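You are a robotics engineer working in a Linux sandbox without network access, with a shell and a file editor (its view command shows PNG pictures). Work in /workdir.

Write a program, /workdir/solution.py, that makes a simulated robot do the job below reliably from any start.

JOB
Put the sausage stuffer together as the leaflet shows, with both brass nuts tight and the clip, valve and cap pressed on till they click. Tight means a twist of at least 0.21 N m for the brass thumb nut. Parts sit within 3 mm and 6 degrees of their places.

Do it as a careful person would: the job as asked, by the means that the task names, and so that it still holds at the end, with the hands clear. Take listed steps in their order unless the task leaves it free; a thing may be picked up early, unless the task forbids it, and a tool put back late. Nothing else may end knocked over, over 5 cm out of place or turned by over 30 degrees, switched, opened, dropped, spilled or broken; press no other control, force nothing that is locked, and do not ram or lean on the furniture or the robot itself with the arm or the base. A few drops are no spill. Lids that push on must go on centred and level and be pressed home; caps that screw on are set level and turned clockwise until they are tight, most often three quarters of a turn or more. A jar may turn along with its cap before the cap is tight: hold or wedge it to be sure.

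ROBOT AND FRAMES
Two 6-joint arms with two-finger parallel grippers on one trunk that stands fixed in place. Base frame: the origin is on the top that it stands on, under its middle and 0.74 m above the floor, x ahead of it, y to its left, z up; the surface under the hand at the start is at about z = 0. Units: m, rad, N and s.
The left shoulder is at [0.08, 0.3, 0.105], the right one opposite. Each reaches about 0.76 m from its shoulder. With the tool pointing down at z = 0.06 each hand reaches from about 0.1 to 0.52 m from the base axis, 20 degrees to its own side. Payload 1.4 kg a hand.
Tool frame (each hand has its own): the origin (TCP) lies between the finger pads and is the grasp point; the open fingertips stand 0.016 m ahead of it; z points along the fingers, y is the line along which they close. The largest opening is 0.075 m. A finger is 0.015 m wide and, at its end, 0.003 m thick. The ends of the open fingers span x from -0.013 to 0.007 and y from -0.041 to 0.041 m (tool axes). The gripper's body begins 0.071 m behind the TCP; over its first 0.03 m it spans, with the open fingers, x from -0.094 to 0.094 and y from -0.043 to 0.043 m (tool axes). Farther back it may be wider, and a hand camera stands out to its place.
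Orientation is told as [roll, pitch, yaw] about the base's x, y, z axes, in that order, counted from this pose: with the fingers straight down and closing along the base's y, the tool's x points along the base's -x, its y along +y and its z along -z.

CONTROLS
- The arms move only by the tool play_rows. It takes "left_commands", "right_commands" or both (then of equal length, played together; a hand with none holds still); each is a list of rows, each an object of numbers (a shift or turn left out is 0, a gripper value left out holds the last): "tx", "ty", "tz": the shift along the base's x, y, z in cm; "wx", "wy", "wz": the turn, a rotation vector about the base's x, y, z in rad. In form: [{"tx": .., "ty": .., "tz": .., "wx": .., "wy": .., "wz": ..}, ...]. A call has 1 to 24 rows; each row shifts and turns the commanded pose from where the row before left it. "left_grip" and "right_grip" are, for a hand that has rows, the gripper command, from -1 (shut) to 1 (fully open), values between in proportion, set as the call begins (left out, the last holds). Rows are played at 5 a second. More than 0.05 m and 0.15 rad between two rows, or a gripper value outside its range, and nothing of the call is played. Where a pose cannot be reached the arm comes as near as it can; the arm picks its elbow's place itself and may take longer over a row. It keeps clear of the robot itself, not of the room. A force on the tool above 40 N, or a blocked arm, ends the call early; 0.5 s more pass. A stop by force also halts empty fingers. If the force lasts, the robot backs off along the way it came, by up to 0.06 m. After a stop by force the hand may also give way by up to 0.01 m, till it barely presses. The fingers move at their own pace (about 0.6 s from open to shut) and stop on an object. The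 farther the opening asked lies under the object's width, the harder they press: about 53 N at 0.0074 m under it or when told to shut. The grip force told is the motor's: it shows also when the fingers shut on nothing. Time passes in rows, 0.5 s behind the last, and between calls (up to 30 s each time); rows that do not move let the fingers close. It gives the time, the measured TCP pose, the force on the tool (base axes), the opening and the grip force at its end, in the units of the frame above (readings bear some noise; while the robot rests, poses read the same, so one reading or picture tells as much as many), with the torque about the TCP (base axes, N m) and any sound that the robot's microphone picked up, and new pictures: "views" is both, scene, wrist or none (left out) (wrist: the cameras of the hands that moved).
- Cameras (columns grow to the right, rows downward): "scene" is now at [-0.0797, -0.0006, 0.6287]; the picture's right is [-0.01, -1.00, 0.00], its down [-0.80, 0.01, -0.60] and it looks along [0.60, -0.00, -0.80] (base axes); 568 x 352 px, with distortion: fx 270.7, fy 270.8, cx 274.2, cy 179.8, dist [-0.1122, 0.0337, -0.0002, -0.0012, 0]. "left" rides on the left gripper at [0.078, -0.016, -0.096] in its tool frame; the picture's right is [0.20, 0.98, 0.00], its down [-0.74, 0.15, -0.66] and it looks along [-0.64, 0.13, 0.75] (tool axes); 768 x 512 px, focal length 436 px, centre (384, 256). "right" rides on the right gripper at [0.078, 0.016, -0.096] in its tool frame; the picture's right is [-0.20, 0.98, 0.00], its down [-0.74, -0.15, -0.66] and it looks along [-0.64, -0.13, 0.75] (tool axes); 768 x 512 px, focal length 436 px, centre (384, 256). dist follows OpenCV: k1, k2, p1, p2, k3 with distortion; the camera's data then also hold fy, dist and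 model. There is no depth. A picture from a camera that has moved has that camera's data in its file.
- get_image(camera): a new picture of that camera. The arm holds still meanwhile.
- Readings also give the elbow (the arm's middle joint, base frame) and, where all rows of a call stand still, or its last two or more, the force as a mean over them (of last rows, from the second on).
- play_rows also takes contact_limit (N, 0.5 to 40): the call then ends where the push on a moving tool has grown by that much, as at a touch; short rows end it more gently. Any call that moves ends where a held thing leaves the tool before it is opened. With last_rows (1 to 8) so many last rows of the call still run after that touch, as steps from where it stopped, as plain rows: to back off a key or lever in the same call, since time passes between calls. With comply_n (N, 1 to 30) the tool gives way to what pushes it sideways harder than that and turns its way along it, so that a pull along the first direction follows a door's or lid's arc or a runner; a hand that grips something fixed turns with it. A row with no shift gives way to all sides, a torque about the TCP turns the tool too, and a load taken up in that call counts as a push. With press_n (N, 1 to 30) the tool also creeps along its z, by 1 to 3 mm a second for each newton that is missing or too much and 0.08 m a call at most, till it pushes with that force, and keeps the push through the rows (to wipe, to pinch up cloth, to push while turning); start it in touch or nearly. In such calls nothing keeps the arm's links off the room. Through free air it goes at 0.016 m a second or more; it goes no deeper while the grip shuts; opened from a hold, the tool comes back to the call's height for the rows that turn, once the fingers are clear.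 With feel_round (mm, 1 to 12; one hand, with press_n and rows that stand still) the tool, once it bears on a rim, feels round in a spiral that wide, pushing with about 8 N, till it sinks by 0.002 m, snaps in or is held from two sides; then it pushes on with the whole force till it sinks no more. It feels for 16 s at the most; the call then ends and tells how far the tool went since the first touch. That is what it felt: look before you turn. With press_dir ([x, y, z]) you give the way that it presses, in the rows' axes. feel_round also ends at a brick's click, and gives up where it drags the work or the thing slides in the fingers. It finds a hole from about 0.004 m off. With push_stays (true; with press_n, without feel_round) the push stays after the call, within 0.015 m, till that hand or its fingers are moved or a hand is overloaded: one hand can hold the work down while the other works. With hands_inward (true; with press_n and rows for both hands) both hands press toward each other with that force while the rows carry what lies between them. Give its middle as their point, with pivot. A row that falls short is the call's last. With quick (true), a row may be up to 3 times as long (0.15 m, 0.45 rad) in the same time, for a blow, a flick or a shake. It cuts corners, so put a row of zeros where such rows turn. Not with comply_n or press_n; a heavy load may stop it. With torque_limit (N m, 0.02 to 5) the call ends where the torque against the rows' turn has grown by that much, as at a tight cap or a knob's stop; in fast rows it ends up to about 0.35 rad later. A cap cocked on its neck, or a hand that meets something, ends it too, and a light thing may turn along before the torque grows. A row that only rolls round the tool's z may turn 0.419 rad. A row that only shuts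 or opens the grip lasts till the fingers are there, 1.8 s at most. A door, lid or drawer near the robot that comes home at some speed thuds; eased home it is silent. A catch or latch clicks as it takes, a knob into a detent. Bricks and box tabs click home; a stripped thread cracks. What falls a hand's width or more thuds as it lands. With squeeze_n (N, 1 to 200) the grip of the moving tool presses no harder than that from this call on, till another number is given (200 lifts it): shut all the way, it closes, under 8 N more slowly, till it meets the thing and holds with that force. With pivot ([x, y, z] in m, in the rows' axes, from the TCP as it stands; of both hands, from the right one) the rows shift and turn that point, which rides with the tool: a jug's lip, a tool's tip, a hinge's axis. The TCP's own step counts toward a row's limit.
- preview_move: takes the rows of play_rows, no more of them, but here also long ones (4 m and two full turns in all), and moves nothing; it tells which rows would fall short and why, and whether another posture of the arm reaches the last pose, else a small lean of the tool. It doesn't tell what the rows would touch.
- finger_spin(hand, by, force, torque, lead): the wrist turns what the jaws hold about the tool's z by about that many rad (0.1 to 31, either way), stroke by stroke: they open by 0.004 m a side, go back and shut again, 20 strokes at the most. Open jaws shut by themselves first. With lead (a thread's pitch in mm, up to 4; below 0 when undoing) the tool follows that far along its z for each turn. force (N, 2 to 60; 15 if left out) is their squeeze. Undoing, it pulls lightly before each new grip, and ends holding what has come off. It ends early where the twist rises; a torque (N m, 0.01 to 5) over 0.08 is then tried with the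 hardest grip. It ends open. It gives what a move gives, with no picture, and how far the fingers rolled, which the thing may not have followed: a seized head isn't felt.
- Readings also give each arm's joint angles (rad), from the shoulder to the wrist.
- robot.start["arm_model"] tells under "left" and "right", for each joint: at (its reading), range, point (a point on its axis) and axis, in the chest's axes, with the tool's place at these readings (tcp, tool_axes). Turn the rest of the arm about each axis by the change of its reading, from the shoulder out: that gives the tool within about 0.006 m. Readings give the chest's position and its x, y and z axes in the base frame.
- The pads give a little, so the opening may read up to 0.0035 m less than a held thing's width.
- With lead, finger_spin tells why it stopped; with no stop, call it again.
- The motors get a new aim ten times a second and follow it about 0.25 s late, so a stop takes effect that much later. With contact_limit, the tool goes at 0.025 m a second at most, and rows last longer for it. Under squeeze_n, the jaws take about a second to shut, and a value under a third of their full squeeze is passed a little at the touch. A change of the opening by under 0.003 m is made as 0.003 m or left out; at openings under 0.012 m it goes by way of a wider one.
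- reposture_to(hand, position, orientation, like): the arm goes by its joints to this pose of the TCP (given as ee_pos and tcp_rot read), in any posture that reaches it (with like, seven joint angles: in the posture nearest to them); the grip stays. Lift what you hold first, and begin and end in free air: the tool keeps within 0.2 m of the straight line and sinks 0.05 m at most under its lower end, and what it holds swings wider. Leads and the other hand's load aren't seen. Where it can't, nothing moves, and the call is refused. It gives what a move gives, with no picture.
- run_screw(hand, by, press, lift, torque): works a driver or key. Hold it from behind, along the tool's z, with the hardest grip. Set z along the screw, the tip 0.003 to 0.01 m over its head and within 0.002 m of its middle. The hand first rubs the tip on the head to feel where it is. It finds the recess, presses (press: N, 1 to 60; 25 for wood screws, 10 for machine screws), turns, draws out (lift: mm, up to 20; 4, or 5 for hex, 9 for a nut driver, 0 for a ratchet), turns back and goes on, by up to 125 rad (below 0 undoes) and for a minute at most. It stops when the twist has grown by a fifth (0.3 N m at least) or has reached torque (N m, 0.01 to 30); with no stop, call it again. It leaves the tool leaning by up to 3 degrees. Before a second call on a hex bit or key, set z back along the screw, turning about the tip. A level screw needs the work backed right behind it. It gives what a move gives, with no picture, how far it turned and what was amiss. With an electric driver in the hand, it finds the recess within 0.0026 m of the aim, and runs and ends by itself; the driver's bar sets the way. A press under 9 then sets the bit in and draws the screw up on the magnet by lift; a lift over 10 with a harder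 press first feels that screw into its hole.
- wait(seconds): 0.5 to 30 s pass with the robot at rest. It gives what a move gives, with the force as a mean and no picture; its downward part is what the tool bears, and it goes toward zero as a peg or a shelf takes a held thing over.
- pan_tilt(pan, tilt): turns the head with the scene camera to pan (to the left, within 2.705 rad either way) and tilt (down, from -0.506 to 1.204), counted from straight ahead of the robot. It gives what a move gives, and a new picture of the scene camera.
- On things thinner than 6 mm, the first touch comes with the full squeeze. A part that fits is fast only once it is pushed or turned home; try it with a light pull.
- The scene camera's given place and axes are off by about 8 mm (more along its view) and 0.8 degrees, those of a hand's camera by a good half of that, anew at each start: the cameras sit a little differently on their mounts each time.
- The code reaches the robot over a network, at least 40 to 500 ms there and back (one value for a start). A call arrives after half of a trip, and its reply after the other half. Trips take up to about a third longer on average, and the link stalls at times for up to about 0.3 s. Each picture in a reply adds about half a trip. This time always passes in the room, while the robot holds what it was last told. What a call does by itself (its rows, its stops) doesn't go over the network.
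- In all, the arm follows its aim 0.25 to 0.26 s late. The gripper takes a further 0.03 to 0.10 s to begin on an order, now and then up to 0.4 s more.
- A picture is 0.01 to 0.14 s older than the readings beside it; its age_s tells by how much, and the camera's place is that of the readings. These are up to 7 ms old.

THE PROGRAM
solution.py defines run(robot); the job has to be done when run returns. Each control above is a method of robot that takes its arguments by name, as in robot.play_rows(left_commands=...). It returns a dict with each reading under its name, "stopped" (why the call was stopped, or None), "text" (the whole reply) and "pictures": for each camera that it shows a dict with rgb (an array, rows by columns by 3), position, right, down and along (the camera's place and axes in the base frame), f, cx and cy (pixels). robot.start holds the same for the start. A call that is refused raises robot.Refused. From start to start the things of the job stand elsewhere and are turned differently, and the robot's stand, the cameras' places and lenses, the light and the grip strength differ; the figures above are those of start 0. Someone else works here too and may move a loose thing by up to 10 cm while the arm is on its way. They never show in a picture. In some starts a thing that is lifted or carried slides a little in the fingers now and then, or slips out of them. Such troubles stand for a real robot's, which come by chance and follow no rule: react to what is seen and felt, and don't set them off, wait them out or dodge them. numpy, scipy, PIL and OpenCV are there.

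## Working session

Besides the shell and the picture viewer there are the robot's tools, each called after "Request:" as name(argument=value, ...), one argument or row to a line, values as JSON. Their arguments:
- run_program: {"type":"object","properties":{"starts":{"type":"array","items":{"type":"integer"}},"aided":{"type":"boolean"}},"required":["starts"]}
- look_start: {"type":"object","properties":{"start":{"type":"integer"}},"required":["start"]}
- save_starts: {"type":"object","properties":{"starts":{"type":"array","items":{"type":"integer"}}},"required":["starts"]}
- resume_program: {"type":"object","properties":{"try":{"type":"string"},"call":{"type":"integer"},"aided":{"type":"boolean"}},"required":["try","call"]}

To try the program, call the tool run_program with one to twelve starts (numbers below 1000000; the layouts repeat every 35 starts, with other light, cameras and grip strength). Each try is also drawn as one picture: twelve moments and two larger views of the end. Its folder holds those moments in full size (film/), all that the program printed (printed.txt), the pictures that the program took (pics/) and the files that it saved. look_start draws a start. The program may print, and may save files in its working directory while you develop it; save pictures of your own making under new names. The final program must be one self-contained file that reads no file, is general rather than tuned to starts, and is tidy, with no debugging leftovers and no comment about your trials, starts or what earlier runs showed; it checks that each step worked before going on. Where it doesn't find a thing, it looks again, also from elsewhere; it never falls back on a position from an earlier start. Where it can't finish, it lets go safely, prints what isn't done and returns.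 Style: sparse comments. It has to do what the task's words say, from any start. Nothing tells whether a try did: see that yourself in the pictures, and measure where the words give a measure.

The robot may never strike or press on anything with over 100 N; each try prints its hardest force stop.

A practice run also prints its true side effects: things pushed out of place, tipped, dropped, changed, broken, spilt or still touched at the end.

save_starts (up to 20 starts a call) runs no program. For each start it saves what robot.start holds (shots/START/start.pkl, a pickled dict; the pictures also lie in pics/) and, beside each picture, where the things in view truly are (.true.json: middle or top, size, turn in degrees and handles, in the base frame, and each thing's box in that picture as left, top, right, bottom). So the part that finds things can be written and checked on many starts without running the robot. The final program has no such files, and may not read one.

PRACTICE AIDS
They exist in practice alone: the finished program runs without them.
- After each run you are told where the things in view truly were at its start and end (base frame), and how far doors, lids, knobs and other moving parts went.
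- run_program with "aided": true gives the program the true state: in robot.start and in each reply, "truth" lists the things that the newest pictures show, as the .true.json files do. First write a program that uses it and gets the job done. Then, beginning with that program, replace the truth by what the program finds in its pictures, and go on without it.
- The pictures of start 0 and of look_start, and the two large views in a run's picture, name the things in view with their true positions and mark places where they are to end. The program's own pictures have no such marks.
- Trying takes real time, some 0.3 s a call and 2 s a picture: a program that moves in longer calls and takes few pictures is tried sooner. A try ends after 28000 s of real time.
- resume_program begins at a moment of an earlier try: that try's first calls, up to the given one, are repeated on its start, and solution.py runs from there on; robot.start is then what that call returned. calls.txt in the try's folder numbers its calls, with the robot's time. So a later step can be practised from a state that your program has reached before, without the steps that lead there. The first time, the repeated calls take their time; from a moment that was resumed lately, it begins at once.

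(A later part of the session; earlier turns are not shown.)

Request:
run_program(
  starts=[0,1,2,3,4,5,6,7,8,9,10,11],
  aided=true,
)

```text
start 0: the program ran to its end; ended at 623 s after 344 calls; force stops 0; side effects: st clip is still touched; picture: runs/029_start0/film.png
truly, at the start (base frame, m): stuffer frame middle [0.425, 0.046, 0.086], turned -2.0 degrees; drip pan middle [0.255, 0.012, 0.007], turned -5.0 degrees; filled barrel middle [0.467, 0.246, 0.048], turned -77.0 degrees; stuffing horn middle [0.379, 0.367, 0.012], turned -93.0 degrees; piston middle [0.237, 0.126, 0.018], turned 121.0 degrees; gear yoke middle [0.262, -0.166, 0.023], turned -84.0 degrees; toothed rod middle [0.438, -0.12, 0.075], turned -90.0 degrees; crank middle [0.324, -0.339, 0.01], turned -69.0 degrees; horn clip middle [0.311, 0.419, 0.009], turned -173.0 degrees; air valve middle [0.5, -0.181, 0.007], turned -84.0 degrees; brass thumb nut middle [0.537, -0.255, 0.009], turned 56.0 degrees; brass thumb nut middle [0.363, -0.104, 0.009], turned 28.0 degrees; rod cap middle [0.361, -0.167, 0.011], turned 161.0 degrees; parts board middle [0.438, -0.225, 0.017], turned -90.0 degrees; drying arm middle [0.398, -0.497, 0.019], turned -90.0 degrees; drying arm middle [0.438, -0.497, 0.019], turned -90.0 degrees
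truly, at the end (base frame, m): stuffer frame middle [0.425, 0.046, 0.086], turned -2.0 degrees; drip pan middle [0.424, -0.023, 0.022], turned -2.0 degrees; filled barrel middle [0.427, 0.085, 0.063], turned -2.0 degrees; stuffing horn middle [0.424, 0.003, 0.037], turned -2.0 degrees; piston middle [0.237, 0.126, 0.018], turned 121.0 degrees; gear yoke middle [0.262, -0.166, 0.023], turned -84.0 degrees; toothed rod middle [0.438, -0.12, 0.075], turned -90.0 degrees; crank middle [0.324, -0.339, 0.01], turned -69.0 degrees; air valve middle [0.5, -0.181, 0.007], turned -84.0 degrees; brass thumb nut middle [0.537, -0.255, 0.009], turned 56.0 degrees; brass thumb nut middle [0.363, -0.104, 0.009], turned 28.0 degrees; rod cap middle [0.361, -0.167, 0.011], turned 161.0 degrees; leaflet middle [0.646, 0.058, 0.133], turned -89.0 degrees; parts board middle [0.438, -0.225, 0.017], turned -90.0 degrees; drying arm middle [0.278, -0.497, 0.019], turned -90.0 degrees; drying arm middle [0.318, -0.497, 0.019], turned -90.0 degrees
survey 217s 14 views
<run_path>.Trouble: a pose is out of reach
calls 344 robot 622s real 1335s cpu 183s MB 297

start 1: the program ran to its end; ended at 2007 s after 1031 calls; force stops 0; side effects: none; picture: runs/029_start1/film.png
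truly, at the start (base frame, m): stuffer frame middle [0.414, 0.062, 0.086], turned -85.0 degrees; drip pan middle [0.587, 0.326, 0.007], turned 42.0 degrees; filled barrel middle [0.466, 0.231, 0.048], turned -95.0 degrees; stuffing horn middle [0.263, 0.274, 0.012], turned -125.0 degrees; piston middle [0.164, 0.119, 0.018], turned -39.0 degrees; gear yoke middle [0.196, -0.159, 0.023], turned 34.0 degrees; toothed rod middle [0.438, -0.12, 0.075], turned -90.0 degrees; crank middle [0.281, -0.315, 0.01], turned -68.0 degrees; horn clip middle [0.433, 0.352, 0.009], turned -28.0 degrees; air valve middle [0.351, -0.122, 0.007], turned 109.0 degrees; brass thumb nut middle [0.544, -0.247, 0.009], turned 35.0 degrees; brass thumb nut middle [0.389, -0.255, 0.012], turned 126.0 degrees; rod cap middle [0.357, -0.329, 0.011], turned 79.0 degrees; parts board middle [0.438, -0.225, 0.017], turned -90.0 degrees; drying arm middle [0.398, -0.497, 0.019], turned -90.0 degrees; drying arm middle [0.438, -0.497, 0.019], turned -90.0 degrees
truly, at the end (base frame, m): stuffer frame middle [0.414, 0.062, 0.086], turned -85.0 degrees; drip pan middle [0.345, 0.055, 0.022], turned 95.0 degrees; filled barrel middle [0.451, 0.067, 0.063], turned -83.0 degrees; stuffing horn middle [0.371, 0.057, 0.037], turned -83.0 degrees; piston middle [0.458, 0.068, 0.106], turned -77.0 degrees; gear yoke middle [0.435, 0.065, 0.168], turned -84.0 degrees; toothed rod middle [0.458, 0.068, 0.165], turned -99.0 degrees; crank middle [0.387, 0.009, 0.17], turned -84.0 degrees; horn clip middle [0.41, 0.061, 0.056], turned -83.0 degrees; air valve middle [0.464, 0.044, 0.111], turned -147.0 degrees; brass thumb nut middle [0.452, 0.136, 0.164], turned 145.0 degrees; brass thumb nut middle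 [0.465, -0.003, 0.164], turned 78.0 degrees; rod cap middle [0.458, 0.068, 0.23], turned 165.0 degrees; parts board middle [0.439, -0.225, 0.017], turned -90.0 degrees; leaflet middle [0.642, 0.05, 0.133], turned -90.0 degrees
survey 310s 22 views nut:7mm/16deg/r0
calls 1031 robot 2006s real 3241s cpu 345s MB 368

start 2: the program ran to its end; ended at 2123 s after 1031 calls; force stops 0; side effects: none; picture: runs/029_start2/film.png
truly, at the start (base frame, m): stuffer frame middle [0.373, 0.139, 0.086], turned -90.0 degrees; drip pan middle [0.193, 0.186, 0.007], turned 72.0 degrees; filled barrel middle [0.35, 0.322, 0.048], turned -86.0 degrees; stuffing horn middle [0.183, 0.357, 0.012], turned -106.0 degrees; piston middle [0.435, 0.456, 0.018], turned 3.0 degrees; gear yoke middle [0.235, -0.037, 0.023], turned -166.0 degrees; toothed rod middle [0.438, -0.02, 0.075], turned -90.0 degrees; crank middle [0.335, -0.241, 0.01], turned -12.0 degrees; horn clip middle [0.148, 0.466, 0.009], turned -54.0 degrees; air valve middle [0.512, -0.229, 0.007], turned -81.0 degrees; brass thumb nut middle [0.377, -0.022, 0.009], turned -69.0 degrees; brass thumb nut middle [0.345, -0.138, 0.009], turned -150.0 degrees; rod cap middle [0.639, -0.167, 0.011], turned 132.0 degrees; drying arm middle [0.398, -0.397, 0.019], turned -90.0 degrees; drying arm middle [0.438, -0.397, 0.019], turned -90.0 degrees; drying arm middle [0.358, -0.397, 0.019], turned -90.0 degrees
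truly, at the end (base frame, m): stuffer frame middle [0.373, 0.139, 0.086], turned -90.0 degrees; drip pan middle [0.303, 0.139, 0.022], turned 90.0 degrees; filled barrel middle [0.411, 0.14, 0.063], turned -88.0 degrees; stuffing horn middle [0.33, 0.137, 0.037], turned -88.0 degrees; piston middle [0.417, 0.14, 0.106], turned -88.0 degrees; gear yoke middle [0.395, 0.14, 0.168], turned -90.0 degrees; toothed rod middle [0.418, 0.14, 0.165], turned -134.0 degrees; crank middle [0.342, 0.089, 0.17], turned -90.0 degrees; horn clip middle [0.37, 0.138, 0.056], turned 92.0 degrees; air valve middle [0.418, 0.116, 0.112], turned 18.0 degrees; brass thumb nut middle [0.417, 0.209, 0.164], turned -75.0 degrees; brass thumb nut middle [0.418, 0.069, 0.164], turned -161.0 degrees; rod cap middle [0.419, 0.14, 0.23], turned 148.0 degrees; parts board middle [0.438, -0.125, 0.017], turned -90.0 degrees; leaflet middle [0.629, 0.158, 0.133], turned -95.0 degrees
survey 380s 28 views
calls 1031 robot 2122s real 3253s cpu 396s MB 358

start 3: the program ran to its end; ended at 669 s after 331 calls; force stops 0; side effects: none; picture: runs/029_start3/film.png
truly, at the start (base frame, m): stuffer frame middle [0.411, 0.058, 0.086], turned -92.0 degrees; drip pan middle [0.311, 0.224, 0.007], turned -118.0 degrees; filled barrel middle [0.43, 0.242, 0.048], turned -123.0 degrees; stuffing horn middle [0.27, 0.318, 0.012], turned -111.0 degrees; piston middle [0.29, 0.42, 0.018], turned -160.0 degrees; gear yoke middle [0.147, 0.025, 0.023], turned -68.0 degrees; toothed rod middle [0.432, -0.118, 0.075], turned -92.0 degrees; crank middle [0.323, -0.106, 0.01], turned -104.0 degrees; horn clip middle [0.131, 0.183, 0.009], turned 159.0 degrees; air valve middle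 [0.419, -0.38, 0.007], turned 142.0 degrees; brass thumb nut middle [0.231, -0.152, 0.009], turned 43.0 degrees; brass thumb nut middle [0.433, -0.227, 0.019], turned 25.0 degrees; rod cap middle [0.503, -0.238, 0.011], turned -83.0 degrees; parts board middle [0.428, -0.223, 0.017], turned -92.0 degrees; drying arm middle [0.398, -0.497, 0.019], turned -90.0 degrees; drying arm middle [0.438, -0.497, 0.019], turned -90.0 degrees
truly, at the end (base frame, m): stuffer frame middle [0.411, 0.058, 0.086], turned -92.0 degrees; drip pan middle [0.341, 0.06, 0.022], turned -93.0 degrees; filled barrel middle [0.449, 0.055, 0.063], turned -93.0 degrees; stuffing horn middle [0.368, 0.06, 0.037], turned -93.0 degrees; piston middle [0.29, 0.42, 0.018], turned -160.0 degrees; gear yoke middle [0.147, 0.025, 0.023], turned -68.0 degrees; toothed rod middle [0.432, -0.118, 0.075], turned -92.0 degrees; crank middle [0.323, -0.106, 0.01], turned -104.0 degrees; horn clip middle [0.131, 0.183, 0.009], turned 159.0 degrees; air valve middle [0.419, -0.38, 0.007], turned 142.0 degrees; brass thumb nut middle [0.231, -0.152, 0.009], turned 43.0 degrees; brass thumb nut middle [0.433, -0.227, 0.019], turned 25.0 degrees; rod cap middle [0.503, -0.238, 0.011], turned -83.0 degrees; drying arm middle [0.278, -0.497, 0.019], turned -90.0 degrees; drying arm middle [0.318, -0.497, 0.019], turned -90.0 degrees; broccoli rabe bundle middle [0.323, 0.555, 0.026], turned -20.0 degrees
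survey 286s 17 views
<run_path>.Trouble: the right arm would meet the robot
calls 331 robot 668s real 1331s cpu 189s MB 300

start 4: the program ran to its end; ended at 599 s after 280 calls; force stops 0; side effects: st horn is still touched; st barrel is still touched; picture: runs/029_start4/film.png
truly, at the start (base frame, m): stuffer frame middle [0.392, -0.001, 0.086], turned -94.0 degrees; drip pan middle [0.15, 0.009, 0.007], turned 165.0 degrees; filled barrel middle [0.289, 0.162, 0.048], turned -76.0 degrees; stuffing horn middle [0.294, 0.276, 0.012], turned -83.0 degrees; piston middle [0.457, 0.228, 0.018], turned -133.0 degrees; gear yoke middle [0.221, -0.245, 0.023], turned 11.0 degrees; toothed rod middle [0.478, -0.172, 0.075], turned -93.0 degrees; crank middle [0.234, -0.389, 0.01], turned -52.0 degrees; horn clip middle [0.342, 0.364, 0.009], turned -17.0 degrees; air valve middle [0.237, -0.014, 0.007], turned -128.0 degrees; brass thumb nut middle [0.389, -0.192, 0.009], turned -144.0 degrees; brass thumb nut middle [0.435, -0.328, 0.019], turned -169.0 degrees; rod cap middle [0.389, -0.136, 0.011], turned 74.0 degrees; parts board middle [0.472, -0.277, 0.017], turned -93.0 degrees; broccoli rabe bundle middle [0.393, 0.505, 0.026], turned 50.0 degrees; drying arm middle [0.398, -0.547, 0.019], turned -90.0 degrees
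truly, at the end (base frame, m): stuffer frame middle [0.392, -0.001, 0.086], turned -94.0 degrees; drip pan middle [0.323, 0.003, 0.022], turned 86.0 degrees; filled barrel middle [0.432, -0.005, 0.064], turned -93.0 degrees; stuffing horn middle [0.347, 0.002, 0.08], turned -93.0 degrees; piston middle [0.457, 0.228, 0.018], turned -133.0 degrees; gear yoke middle [0.221, -0.245, 0.023], turned 11.0 degrees; toothed rod middle [0.478, -0.172, 0.075], turned -93.0 degrees; crank middle [0.234, -0.389, 0.01], turned -52.0 degrees; horn clip middle [0.342, 0.364, 0.009], turned -17.0 degrees; air valve middle [0.237, -0.014, 0.007], turned -128.0 degrees; brass thumb nut middle [0.389, -0.192, 0.009], turned -144.0 degrees; rod cap middle [0.389, -0.136, 0.011], turned 74.0 degrees; leaflet middle [0.642, -0.013, 0.133], turned -92.0 degrees; parts board middle [0.472, -0.277, 0.017], turned -93.0 degrees; drying arm middle [0.278, -0.547, 0.019], turned -90.0 degrees; drying arm middle [0.318, -0.547, 0.019], turned -90.0 degrees
survey 250s 16 views
<run_path>.Trouble: a pose is out of reach
calls 280 robot 597s real 1298s cpu 181s MB 292

start 5: the program ran to its end; ended at 1909 s after 908 calls; force stops 0; side effects: none; picture: runs/029_start5/film.png
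truly, at the start (base frame, m): stuffer frame middle [0.39, -0.047, 0.086], turned -90.0 degrees; drip pan middle [0.126, -0.08, 0.007], turned 173.0 degrees; filled barrel middle [0.469, 0.15, 0.048], turned -73.0 degrees; stuffing horn middle [0.208, 0.207, 0.012], turned -57.0 degrees; piston middle [0.405, 0.268, 0.018], turned -160.0 degrees; gear yoke middle [0.228, -0.24, 0.023], turned 156.0 degrees; toothed rod middle [0.438, -0.22, 0.075], turned -90.0 degrees; crank middle [0.329, -0.385, 0.01], turned 3.0 degrees; horn clip middle [0.204, 0.047, 0.009], turned 18.0 degrees; air valve middle [0.456, -0.349, 0.017], turned 125.0 degrees; brass thumb nut middle [0.535, -0.259, 0.009], turned 178.0 degrees; brass thumb nut middle [0.603, -0.351, 0.009], turned 6.0 degrees; rod cap middle [0.357, -0.231, 0.011], turned 12.0 degrees; parts board middle [0.438, -0.325, 0.017], turned -90.0 degrees; broccoli rabe bundle middle [0.393, 0.455, 0.026], turned 50.0 degrees; broccoli rabe bundle middle [0.323, 0.455, 0.026], turned -20.0 degrees
truly, at the end (base frame, m): stuffer frame middle [0.39, -0.047, 0.086], turned -90.0 degrees; drip pan middle [0.321, -0.046, 0.022], turned 90.0 degrees; filled barrel middle [0.429, -0.047, 0.063], turned -91.0 degrees; stuffing horn middle [0.348, -0.045, 0.037], turned -91.0 degrees; piston middle [0.436, -0.048, 0.106], turned -84.0 degrees; gear yoke middle [0.412, -0.048, 0.168], turned -90.0 degrees; toothed rod middle [0.435, -0.048, 0.165], turned -30.0 degrees; crank middle [0.359, -0.099, 0.17], turned -90.0 degrees; horn clip middle [0.387, -0.046, 0.056], turned 88.0 degrees; air valve middle [0.438, -0.072, 0.111], turned 156.0 degrees; brass thumb nut middle [0.436, 0.023, 0.164], turned 83.0 degrees; brass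 thumb nut middle [0.434, -0.117, 0.164], turned -30.0 degrees; rod cap middle [0.435, -0.048, 0.23], turned -33.0 degrees; parts board middle [0.438, -0.325, 0.017], turned -90.0 degrees; leaflet middle [0.645, -0.011, 0.133], turned -90.0 degrees
survey 301s 17 views
calls 908 robot 1907s real 3078s cpu 334s MB 345

start 6: the program ran to its end; ended at 2685 s after 1350 calls; force stops 1, the hardest at 42 N; side effects: none; picture: runs/029_start6/film.png
truly, at the start (base frame, m): stuffer frame middle [0.375, 0.16, 0.086], turned -83.0 degrees; drip pan middle [0.164, 0.153, 0.007], turned 104.0 degrees; filled barrel middle [0.384, 0.334, 0.048], turned -102.0 degrees; stuffing horn middle [0.201, 0.401, 0.012], turned -117.0 degrees; piston middle [0.177, 0.298, 0.018], turned -82.0 degrees; gear yoke middle [0.295, -0.062, 0.023], turned 87.0 degrees; toothed rod middle [0.427, -0.003, 0.075], turned -92.0 degrees; crank middle [0.151, -0.172, 0.01], turned -135.0 degrees; air valve middle [0.445, -0.198, 0.017], turned 151.0 degrees; brass thumb nut middle [0.499, -0.023, 0.009], turned -178.0 degrees; brass thumb nut middle [0.544, -0.179, 0.009], turned 103.0 degrees; rod cap middle [0.499, -0.147, 0.011], turned 9.0 degrees; drying arm middle [0.398, -0.397, 0.019], turned -90.0 degrees; drying arm middle [0.438, -0.397, 0.019], turned -90.0 degrees; drying arm middle [0.358, -0.397, 0.019], turned -90.0 degrees; dowel rest middle [0.378, -0.397, 0.009], turned -90.0 degrees
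truly, at the end (base frame, m): stuffer frame middle [0.375, 0.16, 0.086], turned -83.0 degrees; drip pan middle [0.305, 0.152, 0.022], turned 97.0 degrees; filled barrel middle [0.414, 0.165, 0.063], turned -82.0 degrees; stuffing horn middle [0.333, 0.153, 0.037], turned -82.0 degrees; piston middle [0.42, 0.166, 0.106], turned -74.0 degrees; gear yoke middle [0.397, 0.162, 0.168], turned -83.0 degrees; toothed rod middle [0.419, 0.165, 0.165], turned -75.0 degrees; crank middle [0.35, 0.105, 0.17], turned -83.0 degrees; horn clip middle [0.373, 0.159, 0.056], turned 98.0 degrees; air valve middle [0.427, 0.142, 0.111], turned -158.0 degrees; brass thumb nut middle [0.411, 0.235, 0.164], turned 54.0 degrees; brass thumb nut middle [0.428, 0.096, 0.164], turned 106.0 degrees; rod cap middle [0.419, 0.165, 0.23], turned 46.0 degrees; parts board middle [0.424, -0.108, 0.017], turned -92.0 degrees; leaflet middle [0.635, 0.131, 0.133], turned -92.0 degrees
survey 433s 32 views barrel:56mm/1deg/r0
calls 1350 robot 2684s real 3893s cpu 480s MB 385

start 7: the program ran to its end; ended at 798 s after 381 calls; force stops 0; side effects: none; picture: runs/029_start7/film.png
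truly, at the start (base frame, m): stuffer frame middle [0.355, 0.04, 0.086], turned -89.0 degrees; drip pan middle [0.447, 0.432, 0.007], turned -35.0 degrees; filled barrel middle [0.37, 0.215, 0.048], turned -103.0 degrees; stuffing horn middle [0.399, 0.345, 0.012], turned -73.0 degrees; piston middle [0.157, 0.311, 0.018], turned -91.0 degrees; gear yoke middle [0.202, -0.179, 0.023], turned 167.0 degrees; toothed rod middle [0.454, -0.112, 0.075], turned -89.0 degrees; crank middle [0.289, -0.34, 0.01], turned 60.0 degrees; horn clip middle [0.253, 0.245, 0.009], turned -37.0 degrees; air valve middle [0.504, -0.229, 0.01], turned 65.0 degrees; brass thumb nut middle [0.561, -0.221, 0.009], turned -25.0 degrees; brass thumb nut middle [0.338, -0.225, 0.009], turned 8.0 degrees; rod cap middle [0.368, -0.149, 0.011], turned -148.0 degrees; parts board middle [0.456, -0.217, 0.017], turned -89.0 degrees; drying arm middle [0.398, -0.497, 0.019], turned -90.0 degrees; drying arm middle [0.438, -0.497, 0.019], turned -90.0 degrees
truly, at the end (base frame, m): stuffer frame middle [0.355, 0.04, 0.086], turned -89.0 degrees; drip pan middle [0.286, 0.038, 0.022], turned -89.0 degrees; filled barrel middle [0.392, 0.041, 0.063], turned -88.0 degrees; stuffing horn middle [0.311, 0.039, 0.037], turned -89.0 degrees; piston middle [0.399, 0.042, 0.106], turned -88.0 degrees; gear yoke middle [0.202, -0.179, 0.023], turned 167.0 degrees; toothed rod middle [0.454, -0.112, 0.075], turned -89.0 degrees; crank middle [0.289, -0.34, 0.01], turned 60.0 degrees; horn clip middle [0.351, 0.04, 0.056], turned -87.0 degrees; air valve middle [0.293, 0.201, 0.01], turned 116.0 degrees; brass thumb nut middle [0.561, -0.221, 0.009], turned -25.0 degrees; brass thumb nut middle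 [0.338, -0.225, 0.009], turned 8.0 degrees; rod cap middle [0.368, -0.149, 0.011], turned -148.0 degrees; leaflet middle [0.613, 0.096, 0.133], turned -89.0 degrees; orange screw cap middle [0.153, 0.535, 0.008], turned -90.0 degrees; broccoli rabe bundle middle [0.393, 0.555, 0.026], turned 50.0 degrees
survey 256s 16 views
<run_path>.Trouble: there is no way to take the valve
calls 381 robot 798s real 1672s cpu 293s MB 318

start 8: the program ran to its end; ended at 2167 s after 1193 calls; force stops 1, the hardest at 47 N; side effects: none; picture: runs/029_start8/film.png
truly, at the start (base frame, m): stuffer frame middle [0.388, 0.151, 0.086], turned -86.0 degrees; drip pan middle [0.188, 0.153, 0.007], turned 174.0 degrees; filled barrel middle [0.322, 0.317, 0.048], turned 179.0 degrees; piston middle [0.497, 0.453, 0.018], turned -26.0 degrees; gear yoke middle [0.25, -0.066, 0.023], turned 87.0 degrees; toothed rod middle [0.461, -0.011, 0.075], turned -93.0 degrees; crank middle [0.296, -0.241, 0.01], turned -22.0 degrees; horn clip middle [0.231, 0.236, 0.009], turned 20.0 degrees; air valve middle [0.437, -0.165, 0.017], turned -62.0 degrees; brass thumb nut middle [0.383, -0.117, 0.009], turned -62.0 degrees; brass thumb nut middle [0.384, -0.224, 0.009], turned -92.0 degrees; rod cap middle [0.543, -0.226, 0.011], turned -169.0 degrees; drying arm middle [0.398, -0.397, 0.019], turned -90.0 degrees; drying arm middle [0.438, -0.397, 0.019], turned -90.0 degrees; drying arm middle [0.358, -0.397, 0.019], turned -90.0 degrees; dowel rest middle [0.378, -0.397, 0.009], turned -90.0 degrees
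truly, at the end (base frame, m): stuffer frame middle [0.388, 0.152, 0.086], turned -86.0 degrees; drip pan middle [0.318, 0.147, 0.022], turned 93.0 degrees; filled barrel middle [0.427, 0.154, 0.063], turned -88.0 degrees; stuffing horn middle [0.346, 0.151, 0.037], turned -88.0 degrees; piston middle [0.433, 0.154, 0.106], turned -84.0 degrees; gear yoke middle [0.41, 0.153, 0.168], turned -86.0 degrees; toothed rod middle [0.433, 0.154, 0.165], turned -146.0 degrees; crank middle [0.359, 0.099, 0.17], turned -86.0 degrees; horn clip middle [0.385, 0.152, 0.056], turned 93.0 degrees; air valve middle [0.436, 0.13, 0.112], turned -178.0 degrees; brass thumb nut middle [0.428, 0.224, 0.164], turned -48.0 degrees; brass thumb nut middle [0.438, 0.085, 0.164], turned -8.0 degrees; rod cap middle [0.433, 0.154, 0.23], turned -127.0 degrees; leaflet middle [0.631, 0.124, 0.133], turned -90.0 degrees; parts board middle [0.455, -0.115, 0.017], turned -93.0 degrees
survey 269s 17 views
calls 1193 robot 2166s real 3383s cpu 416s MB 389

start 9: the program ran to its end; ended at 2140 s after 1201 calls; force stops 0; side effects: none; picture: runs/029_start9/film.png
truly, at the start (base frame, m): stuffer frame middle [0.401, -0.036, 0.086], turned -91.0 degrees; drip pan middle [0.155, 0.016, 0.007], turned 147.0 degrees; filled barrel middle [0.463, 0.134, 0.048], turned -108.0 degrees; stuffing horn middle [0.393, 0.282, 0.012], turned -57.0 degrees; piston middle [0.617, 0.2, 0.018], turned 6.0 degrees; gear yoke middle [0.211, -0.249, 0.023], turned -82.0 degrees; toothed rod middle [0.433, -0.264, 0.075], turned -91.0 degrees; crank middle [0.322, -0.415, 0.01], turned -71.0 degrees; horn clip middle [0.169, 0.233, 0.009], turned -3.0 degrees; air valve middle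 [0.365, -0.179, 0.007], turned -93.0 degrees; brass thumb nut middle [0.522, -0.358, 0.009], turned 83.0 degrees; brass thumb nut middle [0.628, -0.397, 0.009], turned -165.0 degrees; rod cap middle [0.506, -0.286, 0.011], turned -112.0 degrees; parts board middle [0.43, -0.369, 0.017], turned -92.0 degrees; broccoli rabe bundle middle [0.393, 0.455, 0.026], turned 50.0 degrees; broccoli rabe bundle middle [0.323, 0.455, 0.026], turned -20.0 degrees
truly, at the end (base frame, m): stuffer frame middle [0.401, -0.036, 0.086], turned -91.0 degrees; drip pan middle [0.332, -0.036, 0.022], turned -90.0 degrees; filled barrel middle [0.439, -0.036, 0.063], turned -90.0 degrees; stuffing horn middle [0.358, -0.035, 0.037], turned -90.0 degrees; piston middle [0.446, -0.035, 0.106], turned -91.0 degrees; gear yoke middle [0.423, -0.036, 0.168], turned -91.0 degrees; toothed rod middle [0.446, -0.036, 0.188], turned -61.0 degrees; crank middle [0.322, -0.415, 0.01], turned -71.0 degrees; horn clip middle [0.398, -0.036, 0.056], turned 87.0 degrees; brass thumb nut middle [0.445, -0.107, 0.164], turned 74.0 degrees; brass thumb nut middle [0.447, 0.033, 0.164], turned 173.0 degrees; rod cap middle [0.506, -0.286, 0.011], turned -112.0 degrees; leaflet middle [0.645, -0.103, 0.133], turned -92.0 degrees; broccoli rabe bundle middle [0.323, 0.455, 0.026], turned -20.0 degrees; broccoli rabe bundle middle [0.253, 0.455, 0.026], turned -90.0 degrees; broccoli rabe bundle middle [0.393, 0.455, 0.026], turned 50.0 degrees
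survey 223s 15 views
<run_path>.Trouble: a pose is out of reach
calls 1201 robot 2137s real 3540s cpu 389s MB 371

start 10: the program ran to its end; ended at 1839 s after 919 calls; force stops 0; side effects: none; picture: runs/029_start10/film.png
truly, at the start (base frame, m): stuffer frame middle [0.378, -0.05, 0.086], turned -90.0 degrees; drip pan middle [0.118, 0.016, 0.007], turned -167.0 degrees; filled barrel middle [0.322, 0.117, 0.048], turned 35.0 degrees; stuffing horn middle [0.31, 0.226, 0.012], turned -104.0 degrees; piston middle [0.448, 0.278, 0.018], turned -79.0 degrees; gear yoke middle [0.279, -0.282, 0.023], turned 86.0 degrees; toothed rod middle [0.443, -0.226, 0.075], turned -90.0 degrees; horn clip middle [0.423, 0.19, 0.009], turned 3.0 degrees; air valve middle [0.364, -0.343, 0.007], turned 21.0 degrees; brass thumb nut middle [0.559, -0.473, 0.009], turned 123.0 degrees; brass thumb nut middle [0.512, -0.158, 0.009], turned -90.0 degrees; rod cap middle [0.43, -0.167, 0.011], turned 147.0 degrees; parts board middle [0.443, -0.331, 0.017], turned -90.0 degrees; broccoli rabe bundle middle [0.393, 0.455, 0.026], turned 50.0 degrees; broccoli rabe bundle middle [0.323, 0.455, 0.026], turned -20.0 degrees; serving board middle [0.323, 0.525, 0.006], turned -90.0 degrees
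truly, at the end (base frame, m): stuffer frame middle [0.378, -0.05, 0.086], turned -90.0 degrees; drip pan middle [0.308, -0.05, 0.022], turned -90.0 degrees; filled barrel middle [0.417, -0.049, 0.063], turned -88.0 degrees; stuffing horn middle [0.335, -0.052, 0.037], turned -88.0 degrees; piston middle [0.423, -0.049, 0.106], turned -84.0 degrees; gear yoke middle [0.399, -0.049, 0.167], turned -90.0 degrees; toothed rod middle [0.422, -0.049, 0.165], turned -15.0 degrees; crank middle [0.346, -0.1, 0.17], turned -90.0 degrees; horn clip middle [0.375, -0.051, 0.056], turned 92.0 degrees; air valve middle [0.425, -0.074, 0.112], turned -135.0 degrees; brass thumb nut middle [0.423, -0.12, 0.164], turned 117.0 degrees; brass thumb nut middle [0.423, 0.02, 0.164], turned -156.0 degrees; rod cap middle [0.422, -0.049, 0.23], turned 123.0 degrees; parts board middle [0.444, -0.331, 0.017], turned -90.0 degrees; leaflet middle [0.642, -0.05, 0.133], turned -90.0 degrees
survey 194s 11 views
calls 919 robot 1838s real 2975s cpu 337s MB 347

start 11: the program ran to its end; ended at 2176 s after 964 calls; force stops 0; side effects: pr arm l0 was pushed out of place; picture: runs/029_start11/film.png
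truly, at the start (base frame, m): stuffer frame middle [0.386, 0.054, 0.086], turned -90.0 degrees; drip pan middle [0.154, 0.134, 0.007], turned -105.0 degrees; filled barrel middle [0.414, 0.252, 0.048], turned -111.0 degrees; stuffing horn middle [0.21, 0.221, 0.012], turned -76.0 degrees; piston middle [0.397, 0.451, 0.018], turned -147.0 degrees; gear yoke middle [0.21, -0.231, 0.023], turned -92.0 degrees; toothed rod middle [0.451, -0.09, 0.075], turned -94.0 degrees; crank middle [0.311, -0.121, 0.01], turned 92.0 degrees; horn clip middle [0.279, 0.392, 0.009], turned -28.0 degrees; air valve middle [0.291, -0.237, 0.007], turned -41.0 degrees; brass thumb nut middle [0.388, -0.392, 0.009], turned 90.0 degrees; brass thumb nut middle [0.553, -0.289, 0.009], turned 22.0 degrees; rod cap middle [0.235, -0.112, 0.011], turned 73.0 degrees; parts board middle [0.445, -0.195, 0.017], turned -94.0 degrees; drying arm middle [0.398, -0.497, 0.019], turned -90.0 degrees; drying arm middle [0.438, -0.497, 0.019], turned -90.0 degrees
truly, at the end (base frame, m): stuffer frame middle [0.386, 0.054, 0.086], turned -90.0 degrees; drip pan middle [0.316, 0.053, 0.022], turned -90.0 degrees; filled barrel middle [0.424, 0.055, 0.063], turned -88.0 degrees; stuffing horn middle [0.343, 0.052, 0.037], turned -88.0 degrees; piston middle [0.43, 0.055, 0.106], turned -90.0 degrees; gear yoke middle [0.407, 0.054, 0.168], turned -90.0 degrees; toothed rod middle [0.43, 0.054, 0.165], turned -150.0 degrees; crank middle [0.354, 0.003, 0.17], turned -90.0 degrees; horn clip middle [0.382, 0.053, 0.056], turned -88.0 degrees; air valve middle [0.43, 0.03, 0.111], turned 149.0 degrees; brass thumb nut middle [0.431, -0.016, 0.164], turned 71.0 degrees; brass thumb nut middle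 [0.43, 0.124, 0.164], turned -28.0 degrees; rod cap middle [0.43, 0.054, 0.23], turned 51.0 degrees; parts board middle [0.445, -0.195, 0.017], turned -94.0 degrees; leaflet middle [0.629, 0.105, 0.133], turned -93.0 degrees
survey 345s 21 views piston:14mm/1deg/r0
calls 964 robot 2174s real 3266s cpu 360s MB 355
```

```bash
cd /workdir; for i in 0 1 2 3 4 5 6 7 8 9 10 11; do echo "--- $i"; grep -h "=====\|TROUBLE\|LOST\|force" runs/029_start$i/log.txt | grep -v "turned\|stops so far" | awk '/=====/{s=$4" "$5; next} {print s": "$0}' | cut -c1-150; done
```

```text
--- 0
drip pan: #108 272s    reply: stopped in row 5 (right hand): the force on the tool changed by as much as was asked
drip pan: #118 280s    reply: stopped in row 3 (right hand): the force on the tool changed by as much as was asked
barrel : #163 358s    reply: stopped in row 5 (left hand): the force on the tool changed by as much as was asked
barrel : #167 361s    reply: stopped in row 4 (left hand): the force on the tool changed by as much as was asked
barrel : #171 365s    reply: stopped in row 3 (left hand): the force on the tool changed by as much as was asked
horn : #195 399s TROUBLE the horn did not come up: stopped in row 6 (left hand): the held thing left the tool; the commanded pose is now the measured 
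horn : #195 399s LOST horn
horn : #252 489s    reply: stopped in row 7 (left hand): the force on the tool changed by as much as was asked
horn : #262 498s    reply: stopped in row 6 (left hand): the force on the tool changed by as much as was asked
horn : #272 506s    reply: stopped in row 7 (left hand): the force on the tool changed by as much as was asked
horn : #296 545s    reply: stopped in row 5 (left hand): the force on the tool changed by as much as was asked
horn : #306 553s    reply: stopped in row 6 (left hand): the force on the tool changed by as much as was asked
clip : #344 622s TROUBLE the clip does not show in the hand
clip : #344 622s TROUBLE a pose is out of reach
clip : #344 622s TROUBLE a pose is out of reach
clip : #344 622s TROUBLE a pose is out of reach
clip : #344 622s TROUBLE a pose is out of reach
clip : #344 622s TROUBLE a pose is out of reach
--- 1
barrel : #187 453s    reply: stopped in row 4 (left hand): the force on the tool changed by as much as was asked
barrel : #197 463s    reply: stopped in row 4 (left hand): the force on the tool changed by as much as was asked
barrel : #201 467s    reply: stopped in row 5 (left hand): the force on the tool changed by as much as was asked
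horn : #239 526s    reply: stopped in row 8 (left hand): the force on the tool changed by as much as was asked
horn : #261 550s    reply: stopped in row 8 (left hand): the force on the tool changed by as much as was asked
horn : #265 553s    reply: stopped in row 3 (left hand): the force on the tool changed by as much as was asked
horn : #287 579s    reply: stopped in row 7 (left hand): the force on the tool changed by as much as was asked
horn : #291 583s    reply: stopped in row 3 (left hand): the force on the tool changed by as much as was asked
piston : #376 719s    reply: stopped in row 6 (left hand): the force on the tool changed by as much as was asked
yoke : #474 877s    reply: stopped in row 5 (right hand): the force on the tool changed by as much as was asked
first nut: #579 1064s    reply: stopped in row 4 (left hand): the force on the tool changed by as much as was asked
first nut: #590 1077s    reply: stopped in row 6 (left hand): the force on the tool changed by as much as was asked
first nut: #600 1086s    reply: stopped in row 4 (left hand): the force on the tool changed by as much as was asked
first nut: #608 1104s    reply: stopped in row 6 (left hand): the force on the tool changed by as much as was asked
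second nut: #736 1434s    reply: stopped in row 6 (right hand): the force on the tool changed by as much as was asked
rod : #899 1803s    reply: stopped in row 5 (left hand): the force on the tool changed by as much as was asked
rod : #910 1816s    reply: stopped in row 7 (left hand): the force on the tool changed by as much as was asked
cap : #934 1856s    reply: stopped in row 4 (right hand): the force on the tool changed by as much as was asked
cap : #936 1858s    reply: stopped in row 2 (right hand): the force on the tool changed by as much as was asked
cap : #937 1859s TROUBLE the fingers did not get round the cap
--- 2
drip pan: #151 427s LOST clip
drip pan: #160 436s LOST horn
barrel : #200 520s    reply: stopped in row 4 (left hand): the force on the tool changed by as much as was asked
horn : #239 582s    reply: stopped in row 4 (left hand): the force on the tool changed by as much as was asked
horn : #307 692s    reply: stopped in row 3 (right hand): the force on the tool changed by as much as was asked
horn : #318 704s    reply: stopped in row 4 (right hand): the force on the tool changed by as much as was asked
valve : #465 972s    reply: stopped in row 5 (right hand): the force on the tool changed by as much as was asked
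valve : #498 1032s    reply: stopped in row 4 (right hand): the force on the tool changed by as much as was asked
valve : #518 1056s    reply: stopped in row 3 (right hand): the force on the tool changed by as much as was asked
first nut: #609 1202s    reply: stopped in row 5 (left hand): the force on the tool changed by as much as was asked
second nut: #732 1514s    reply: stopped in row 7 (left hand): the force on the tool changed by as much as was asked
--- 3
drip pan: #117 337s    reply: stopped in row 7 (left hand): the force on the tool changed by as much as was asked
barrel : #160 407s    reply: stopped in row 3 (left hand): the force on the tool changed by as much as was asked
barrel : #171 418s    reply: stopped in row 4 (left hand): the force on the tool changed by as much as was asked
barrel : #182 429s    reply: stopped in row 3 (left hand): the force on the tool changed by as much as was asked
barrel : #197 460s    reply: stopped in row 3 (left hand): the force on the tool changed by as much as was asked
barrel : #208 472s    reply: stopped in row 5 (left hand): the force on the tool changed by as much as was asked
horn : #226 492s TROUBLE the left arm would meet the robot
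horn : #231 500s TROUBLE the left arm would meet the robot
horn : #237 508s TROUBLE the left arm would meet the robot
clip : #283 581s TROUBLE the right arm would meet the robot
clip : #295 606s TROUBLE the right arm would meet the robot
clip : #303 620s TROUBLE the right arm would meet the robot
clip : #313 637s TROUBLE the right arm would meet the robot
clip : #321 651s TROUBLE the right arm would meet the robot
clip : #331 668s TROUBLE the right arm would meet the robot
--- 4
drip pan: #100 307s    reply: stopped in row 5 (left hand): the force on the tool changed by as much as was asked
drip pan: #110 319s    reply: stopped in row 5 (left hand): the force on the tool changed by as much as was asked
drip pan: #120 332s    reply: stopped in row 8 (left hand): the force on the tool changed by as much as was asked
barrel : #160 404s    reply: stopped in row 3 (left hand): the force on the tool changed by as much as was asked
horn : #221 504s    reply: stopped in row 6 (left hand): the force on the tool changed by as much as was asked
horn : #225 510s    reply: stopped in row 12 (left hand): the force on the tool changed by as much as was asked
horn : #238 529s    reply: stopped in row 5 (left hand): the force on the tool changed by as much as was asked
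horn : #249 543s    reply: stopped in row 5 (left hand): the force on the tool changed by as much as was asked
horn : #259 555s    reply: stopped in row 5 (left hand): the force on the tool changed by as much as was asked
horn : #274 592s    reply: stopped in row 4 (left hand): the force on the tool changed by as much as was asked
horn : #280 597s TROUBLE a pose is out of reach
horn : #280 597s TROUBLE a pose is out of reach
horn : #280 597s TROUBLE a pose is out of reach
horn : #280 597s TROUBLE a pose is out of reach
horn : #280 597s TROUBLE a pose is out of reach
horn : #280 597s TROUBLE a pose is out of reach
--- 5
barrel : #159 426s    reply: stopped in row 3 (left hand): the force on the tool changed by as much as was asked
clip : #241 562s    reply: stopped in row 6 (left hand): the force on the tool changed by as much as was asked
valve : #333 720s    reply: stopped in row 5 (right hand): the force on the tool changed by as much as was asked
valve : #348 755s    reply: stopped in row 5 (right hand): the force on the tool changed by as much as was asked
valve : #373 804s    reply: stopped in row 8 (right hand): the force on the tool changed by as much as was asked
valve : #383 817s    reply: stopped in row 8 (right hand): the force on the tool changed by as much as was asked
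valve : #393 830s    reply: stopped in row 10 (right hand): the force on the tool changed by as much as was asked
first nut: #486 994s    reply: stopped in row 6 (right hand): the force on the tool changed by as much as was asked
first nut: #497 1006s    reply: stopped in row 8 (right hand): the force on the tool changed by as much as was asked
first nut: #507 1017s    reply: stopped in row 4 (right hand): the force on the tool changed by as much as was asked
first nut: #515 1041s    reply: stopped in row 4 (right hand): the force on the tool changed by as much as was asked
second nut: #639 1364s    reply: stopped in row 4 (right hand): the force on the tool changed by as much as was asked
second nut: #652 1378s    reply: stopped in row 5 (right hand): the force on the tool changed by as much as was asked
rod : #792 1724s    reply: stopped in row 2 (right hand): the force on the tool changed by as much as was asked
crank : #867 1842s    reply: stopped in row 5 (right hand): the force on the tool changed by as much as was asked
--- 6
barrel : #188 511s TROUBLE the barrel is not where it was
barrel : #188 511s LOST barrel
barrel : #227 583s    reply: stopped in row 5 (left hand): the force on the tool changed by as much as was asked
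valve : #421 929s TROUBLE the fingers did not get round the valve
yoke : #525 1098s TROUBLE the yoke does not show in the hand
yoke : #532 1120s TROUBLE the yoke does not show in the hand
yoke : #538 1133s TROUBLE the yoke does not show in the hand
yoke : #542 1146s TROUBLE the left arm was stopped on its way: stopped in row 17 (left hand): the held thing left the tool; the commanded pose is now 
yoke : #542 1146s LOST yoke
yoke : #578 1205s    reply: stopped in row 9 (left hand): the force on the tool changed by as much as was asked
yoke : #582 1210s    reply: stopped in row 3 (left hand): the force on the tool changed by as much as was asked
first nut: #633 1289s TROUBLE the rod does not show in the hand
first nut: #643 1311s TROUBLE the rod is not where it was
first nut: #643 1311s LOST rod
first nut: #655 1338s LOST board
first nut: #732 1500s    reply: stopped in row 6 (left hand): the force on the tool changed by as much as was asked
rod : #1038 2232s    reply: stopped in row 3 (left hand): the force on the tool changed by as much as was asked
rod : #1053 2251s    reply: stopped in row 5 (left hand): the force on the tool changed by as much as was asked
rod : #1057 2255s    reply: stopped in row 6 (left hand): the force on the tool changed by as much as was asked
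rod : #1074 2281s    reply: stopped in row 5 (left hand): the force on the tool changed by as much as was asked
rod : #1078 2285s    reply: stopped in row 6 (left hand): the force on the tool changed by as much as was asked
rod : #1103 2320s    reply: stopped in row 5 (left hand): the force on the tool changed by as much as was asked
rod : #1118 2343s    reply: stopped in row 24 (left hand): the force on the tool changed by as much as was asked
rod : #1122 2347s    reply: stopped in row 4 (left hand): the force on the tool changed by as much as was asked
rod : #1149 2385s    reply: stopped in row 4 (left hand): the force on the tool changed by as much as was asked
crank : #1243 2527s    reply: stopped in row 4 (right hand): the force on the tool changed by as much as was asked
crank : #1245 2530s TROUBLE something is in the way of the crank
crank : #1253 2544s    reply: stopped in row 3 (right hand): the force on the tool passed its limit at 42 N (the readings are from after the stop); th
crank : #1255 2546s    reply: stopped in row 3 (right hand): the force on the tool changed by as much as was asked
crank : #1257 2549s TROUBLE something is in the way of the crank
crank : #1264 2562s    reply: stopped in row 4 (right hand): the force on the tool changed by as much as was asked
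crank : #1320 2650s    reply: stopped in row 3 (right hand): the force on the tool changed by as much as was asked
--- 7
drip pan: #107 308s    reply: stopped in row 3 (left hand): the force on the tool changed by as much as was asked
valve : #358 699s TROUBLE there is no way to take the valve
valve : #365 726s TROUBLE there is no way to take the valve
valve : #369 744s TROUBLE there is no way to take the valve
valve : #373 762s TROUBLE there is no way to take the valve
valve : #377 780s TROUBLE there is no way to take the valve
valve : #381 798s TROUBLE there is no way to take the valve
--- 8
drip pan: #111 315s    reply: stopped in row 6 (left hand): the force on the tool changed by as much as was asked
drip pan: #121 323s    reply: stopped in row 3 (left hand): the force on the tool changed by as much as was asked
barrel : #167 391s TROUBLE the barrel has slipped out
barrel : #167 391s LOST barrel
horn : #223 492s    reply: stopped in row 2 (left hand): the force on the tool changed by as much as was asked
horn : #225 494s TROUBLE something is in the way of the horn
horn : #231 505s TROUBLE the horn does not show in the hand
clip : #339 680s    reply: stopped in row 6 (left hand): the force on the tool changed by as much as was asked
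clip : #349 688s    reply: stopped in row 5 (left hand): the force on the tool changed by as much as was asked
clip : #359 696s    reply: stopped in row 5 (left hand): the force on the tool changed by as much as was asked
piston : #414 776s    reply: stopped in row 6 (left hand): the force on the tool changed by as much as was asked
valve : #451 838s    reply: stopped in row 5 (right hand): the force on the tool changed by as much as was asked
valve : #453 840s TROUBLE something is in the way of the valve
valve : #462 857s    reply: stopped in row 2 (right hand): the force on the tool passed its limit at 47 N (the readings are from after the stop); the 
valve : #464 859s    reply: stopped in row 4 (right hand): the force on the tool changed by as much as was asked
valve : #466 861s TROUBLE something is in the way of the valve
valve : #539 1002s    reply: stopped in row 8 (left hand): the force on the tool changed by as much as was asked
valve : #550 1013s    reply: stopped in row 9 (left hand): the force on the tool changed by as much as was asked
yoke : #590 1065s    reply: stopped in row 5 (right hand): the force on the tool changed by as much as was asked
first nut: #667 1182s    reply: stopped in row 8 (left hand): the force on the tool changed by as much as was asked
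first nut: #677 1190s    reply: stopped in row 4 (left hand): the force on the tool changed by as much as was asked
first nut: #690 1201s    reply: stopped in row 5 (left hand): the force on the tool changed by as much as was asked
second nut: #828 1519s    reply: stopped in row 2 (right hand): the force on the tool changed by as much as was asked
second nut: #839 1530s    reply: stopped in row 7 (right hand): the force on the tool changed by as much as was asked
second nut: #847 1554s    reply: stopped in row 5 (right hand): the force on the tool changed by as much as was asked
rod : #1006 1900s    reply: stopped in row 4 (left hand): the force on the tool changed by as much as was asked
cap : #1048 1959s    reply: stopped in row 5 (right hand): the force on the tool changed by as much as was asked
cap : #1068 1991s TROUBLE the fingers did not get round the cap
--- 9
drip pan: #103 277s    reply: stopped in row 6 (right hand): the force on the tool changed by as much as was asked
barrel : #154 352s    reply: stopped in row 3 (left hand): the force on the tool changed by as much as was asked
barrel : #164 361s    reply: stopped in row 4 (left hand): the force on the tool changed by as much as was asked
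barrel : #175 372s    reply: stopped in row 5 (left hand): the force on the tool changed by as much as was asked
barrel : #190 402s    reply: stopped in row 6 (left hand): the force on the tool changed by as much as was asked
barrel : #201 412s    reply: stopped in row 3 (left hand): the force on the tool changed by as much as was asked
barrel : #211 422s    reply: stopped in row 4 (left hand): the force on the tool changed by as much as was asked
barrel : #219 445s TROUBLE the barrel does not go in
barrel : #239 483s LOST barrel
barrel : #278 558s    reply: stopped in row 3 (left hand): the force on the tool changed by as much as was asked
barrel : #282 562s    reply: stopped in row 6 (left hand): the force on the tool changed by as much as was asked
clip : #380 707s    reply: stopped in row 8 (left hand): the force on the tool changed by as much as was asked
clip : #391 717s    reply: stopped in row 6 (left hand): the force on the tool changed by as much as was asked
clip : #401 726s    reply: stopped in row 6 (left hand): the force on the tool changed by as much as was asked
clip : #415 755s    reply: stopped in row 5 (left hand): the force on the tool changed by as much as was asked
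clip : #426 767s    reply: stopped in row 6 (left hand): the force on the tool changed by as much as was asked
clip : #436 777s    reply: stopped in row 6 (left hand): the force on the tool changed by as much as was asked
clip : #444 800s    reply: stopped in row 3 (left hand): the force on the tool changed by as much as was asked
clip : #466 827s    reply: stopped in row 5 (left hand): the force on the tool changed by as much as was asked
clip : #477 838s    reply: stopped in row 4 (left hand): the force on the tool changed by as much as was asked
clip : #487 848s    reply: stopped in row 6 (left hand): the force on the tool changed by as much as was asked
clip : #495 872s    reply: stopped in row 5 (left hand): the force on the tool changed by as much as was asked
piston : #577 990s    reply: stopped in row 2 (left hand): the force on the tool changed by as much as was asked
yoke : #734 1230s    reply: stopped in row 7 (left hand): the force on the tool changed by as much as was asked
first nut: #790 1308s    reply: stopped in row 7 (right hand): the force on the tool changed by as much as was asked
second nut: #985 1723s    reply: stopped in row 7 (right hand): the force on the tool changed by as much as was asked
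rod : #1129 2067s    reply: stopped in row 4 (right hand): the force on the tool changed by as much as was asked
rod : #1134 2076s    reply: stopped in row 6 (right hand): the force on the tool changed by as much as was asked
rod : #1138 2079s    reply: stopped in row 4 (right hand): the force on the tool changed by as much as was asked
rod : #1151 2095s    reply: stopped in row 3 (right hand): the force on the tool changed by as much as was asked
rod : #1162 2104s    reply: stopped in row 4 (right hand): the force on the tool changed by as much as was asked
rod : #1176 2121s    reply: stopped in row 24 (right hand): the force on the tool changed by as much as was asked
rod : #1180 2124s    reply: stopped in row 6 (right hand): the force on the tool changed by as much as was asked
rod : #1191 2137s TROUBLE a pose is out of reach
rod : #1193 2137s TROUBLE a pose is out of reach
rod : #1195 2137s TROUBLE a pose is out of reach
rod : #1197 2137s TROUBLE a pose is out of reach
rod : #1199 2137s TROUBLE a pose is out of reach
rod : #1201 2137s TROUBLE a pose is out of reach
--- 10
drip pan: #63 217s LOST pan
drip pan: #63 217s TROUBLE the pan is not where it was
drip pan: #63 217s LOST pan
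barrel : #156 389s    reply: stopped in row 4 (right hand): the force on the tool changed by as much as was asked
clip : #250 541s    reply: stopped in row 5 (left hand): the force on the tool changed by as much as was asked
clip : #261 553s    reply: stopped in row 8 (left hand): the force on the tool changed by as much as was asked
yoke : #448 855s    reply: stopped in row 3 (right hand): the force on the tool changed by as much as was asked
yoke : #458 865s    reply: stopped in row 5 (right hand): the force on the tool changed by as much as was asked
first nut: #489 934s    reply: stopped in row 5 (right hand): the force on the tool changed by as much as was asked
first nut: #527 998s    reply: stopped in row 7 (left hand): the force on the tool changed by as much as was asked
second nut: #661 1322s    reply: stopped in row 5 (right hand): the force on the tool changed by as much as was asked
rod : #798 1658s    reply: stopped in row 5 (right hand): the force on the tool changed by as much as was asked
rod : #809 1669s    reply: stopped in row 4 (right hand): the force on the tool changed by as much as was asked
rod : #820 1679s    reply: stopped in row 3 (right hand): the force on the tool changed by as much as was asked
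--- 11
drip pan: #125 397s    reply: stopped in row 6 (left hand): the force on the tool changed by as much as was asked
drip pan: #135 410s    reply: stopped in row 5 (left hand): the force on the tool changed by as much as was asked
horn : #200 518s TROUBLE the left arm would meet the robot
horn : #233 582s    reply: stopped in row 8 (left hand): the force on the tool changed by as much as was asked
horn : #243 596s    reply: stopped in row 8 (left hand): the force on the tool changed by as much as was asked
clip : #261 626s LOST clip
clip : #261 626s TROUBLE the clip is not where it was
clip : #261 626s LOST clip
second nut: #646 1480s    reply: stopped in row 3 (right hand): the force on the tool changed by as much as was asked
second nut: #656 1494s    reply: stopped in row 3 (right hand): the force on the tool changed by as much as was asked
second nut: #670 1514s    reply: stopped in row 6 (right hand): the force on the tool changed by as much as was asked
rod : #794 1862s TROUBLE the fingers did not get round the rod
rod : #830 1936s    reply: stopped in row 2 (right hand): the force on the tool changed by as much as was asked
crank : #922 2096s    reply: stopped in row 5 (right hand): the force on the tool changed by as much as was asked
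```

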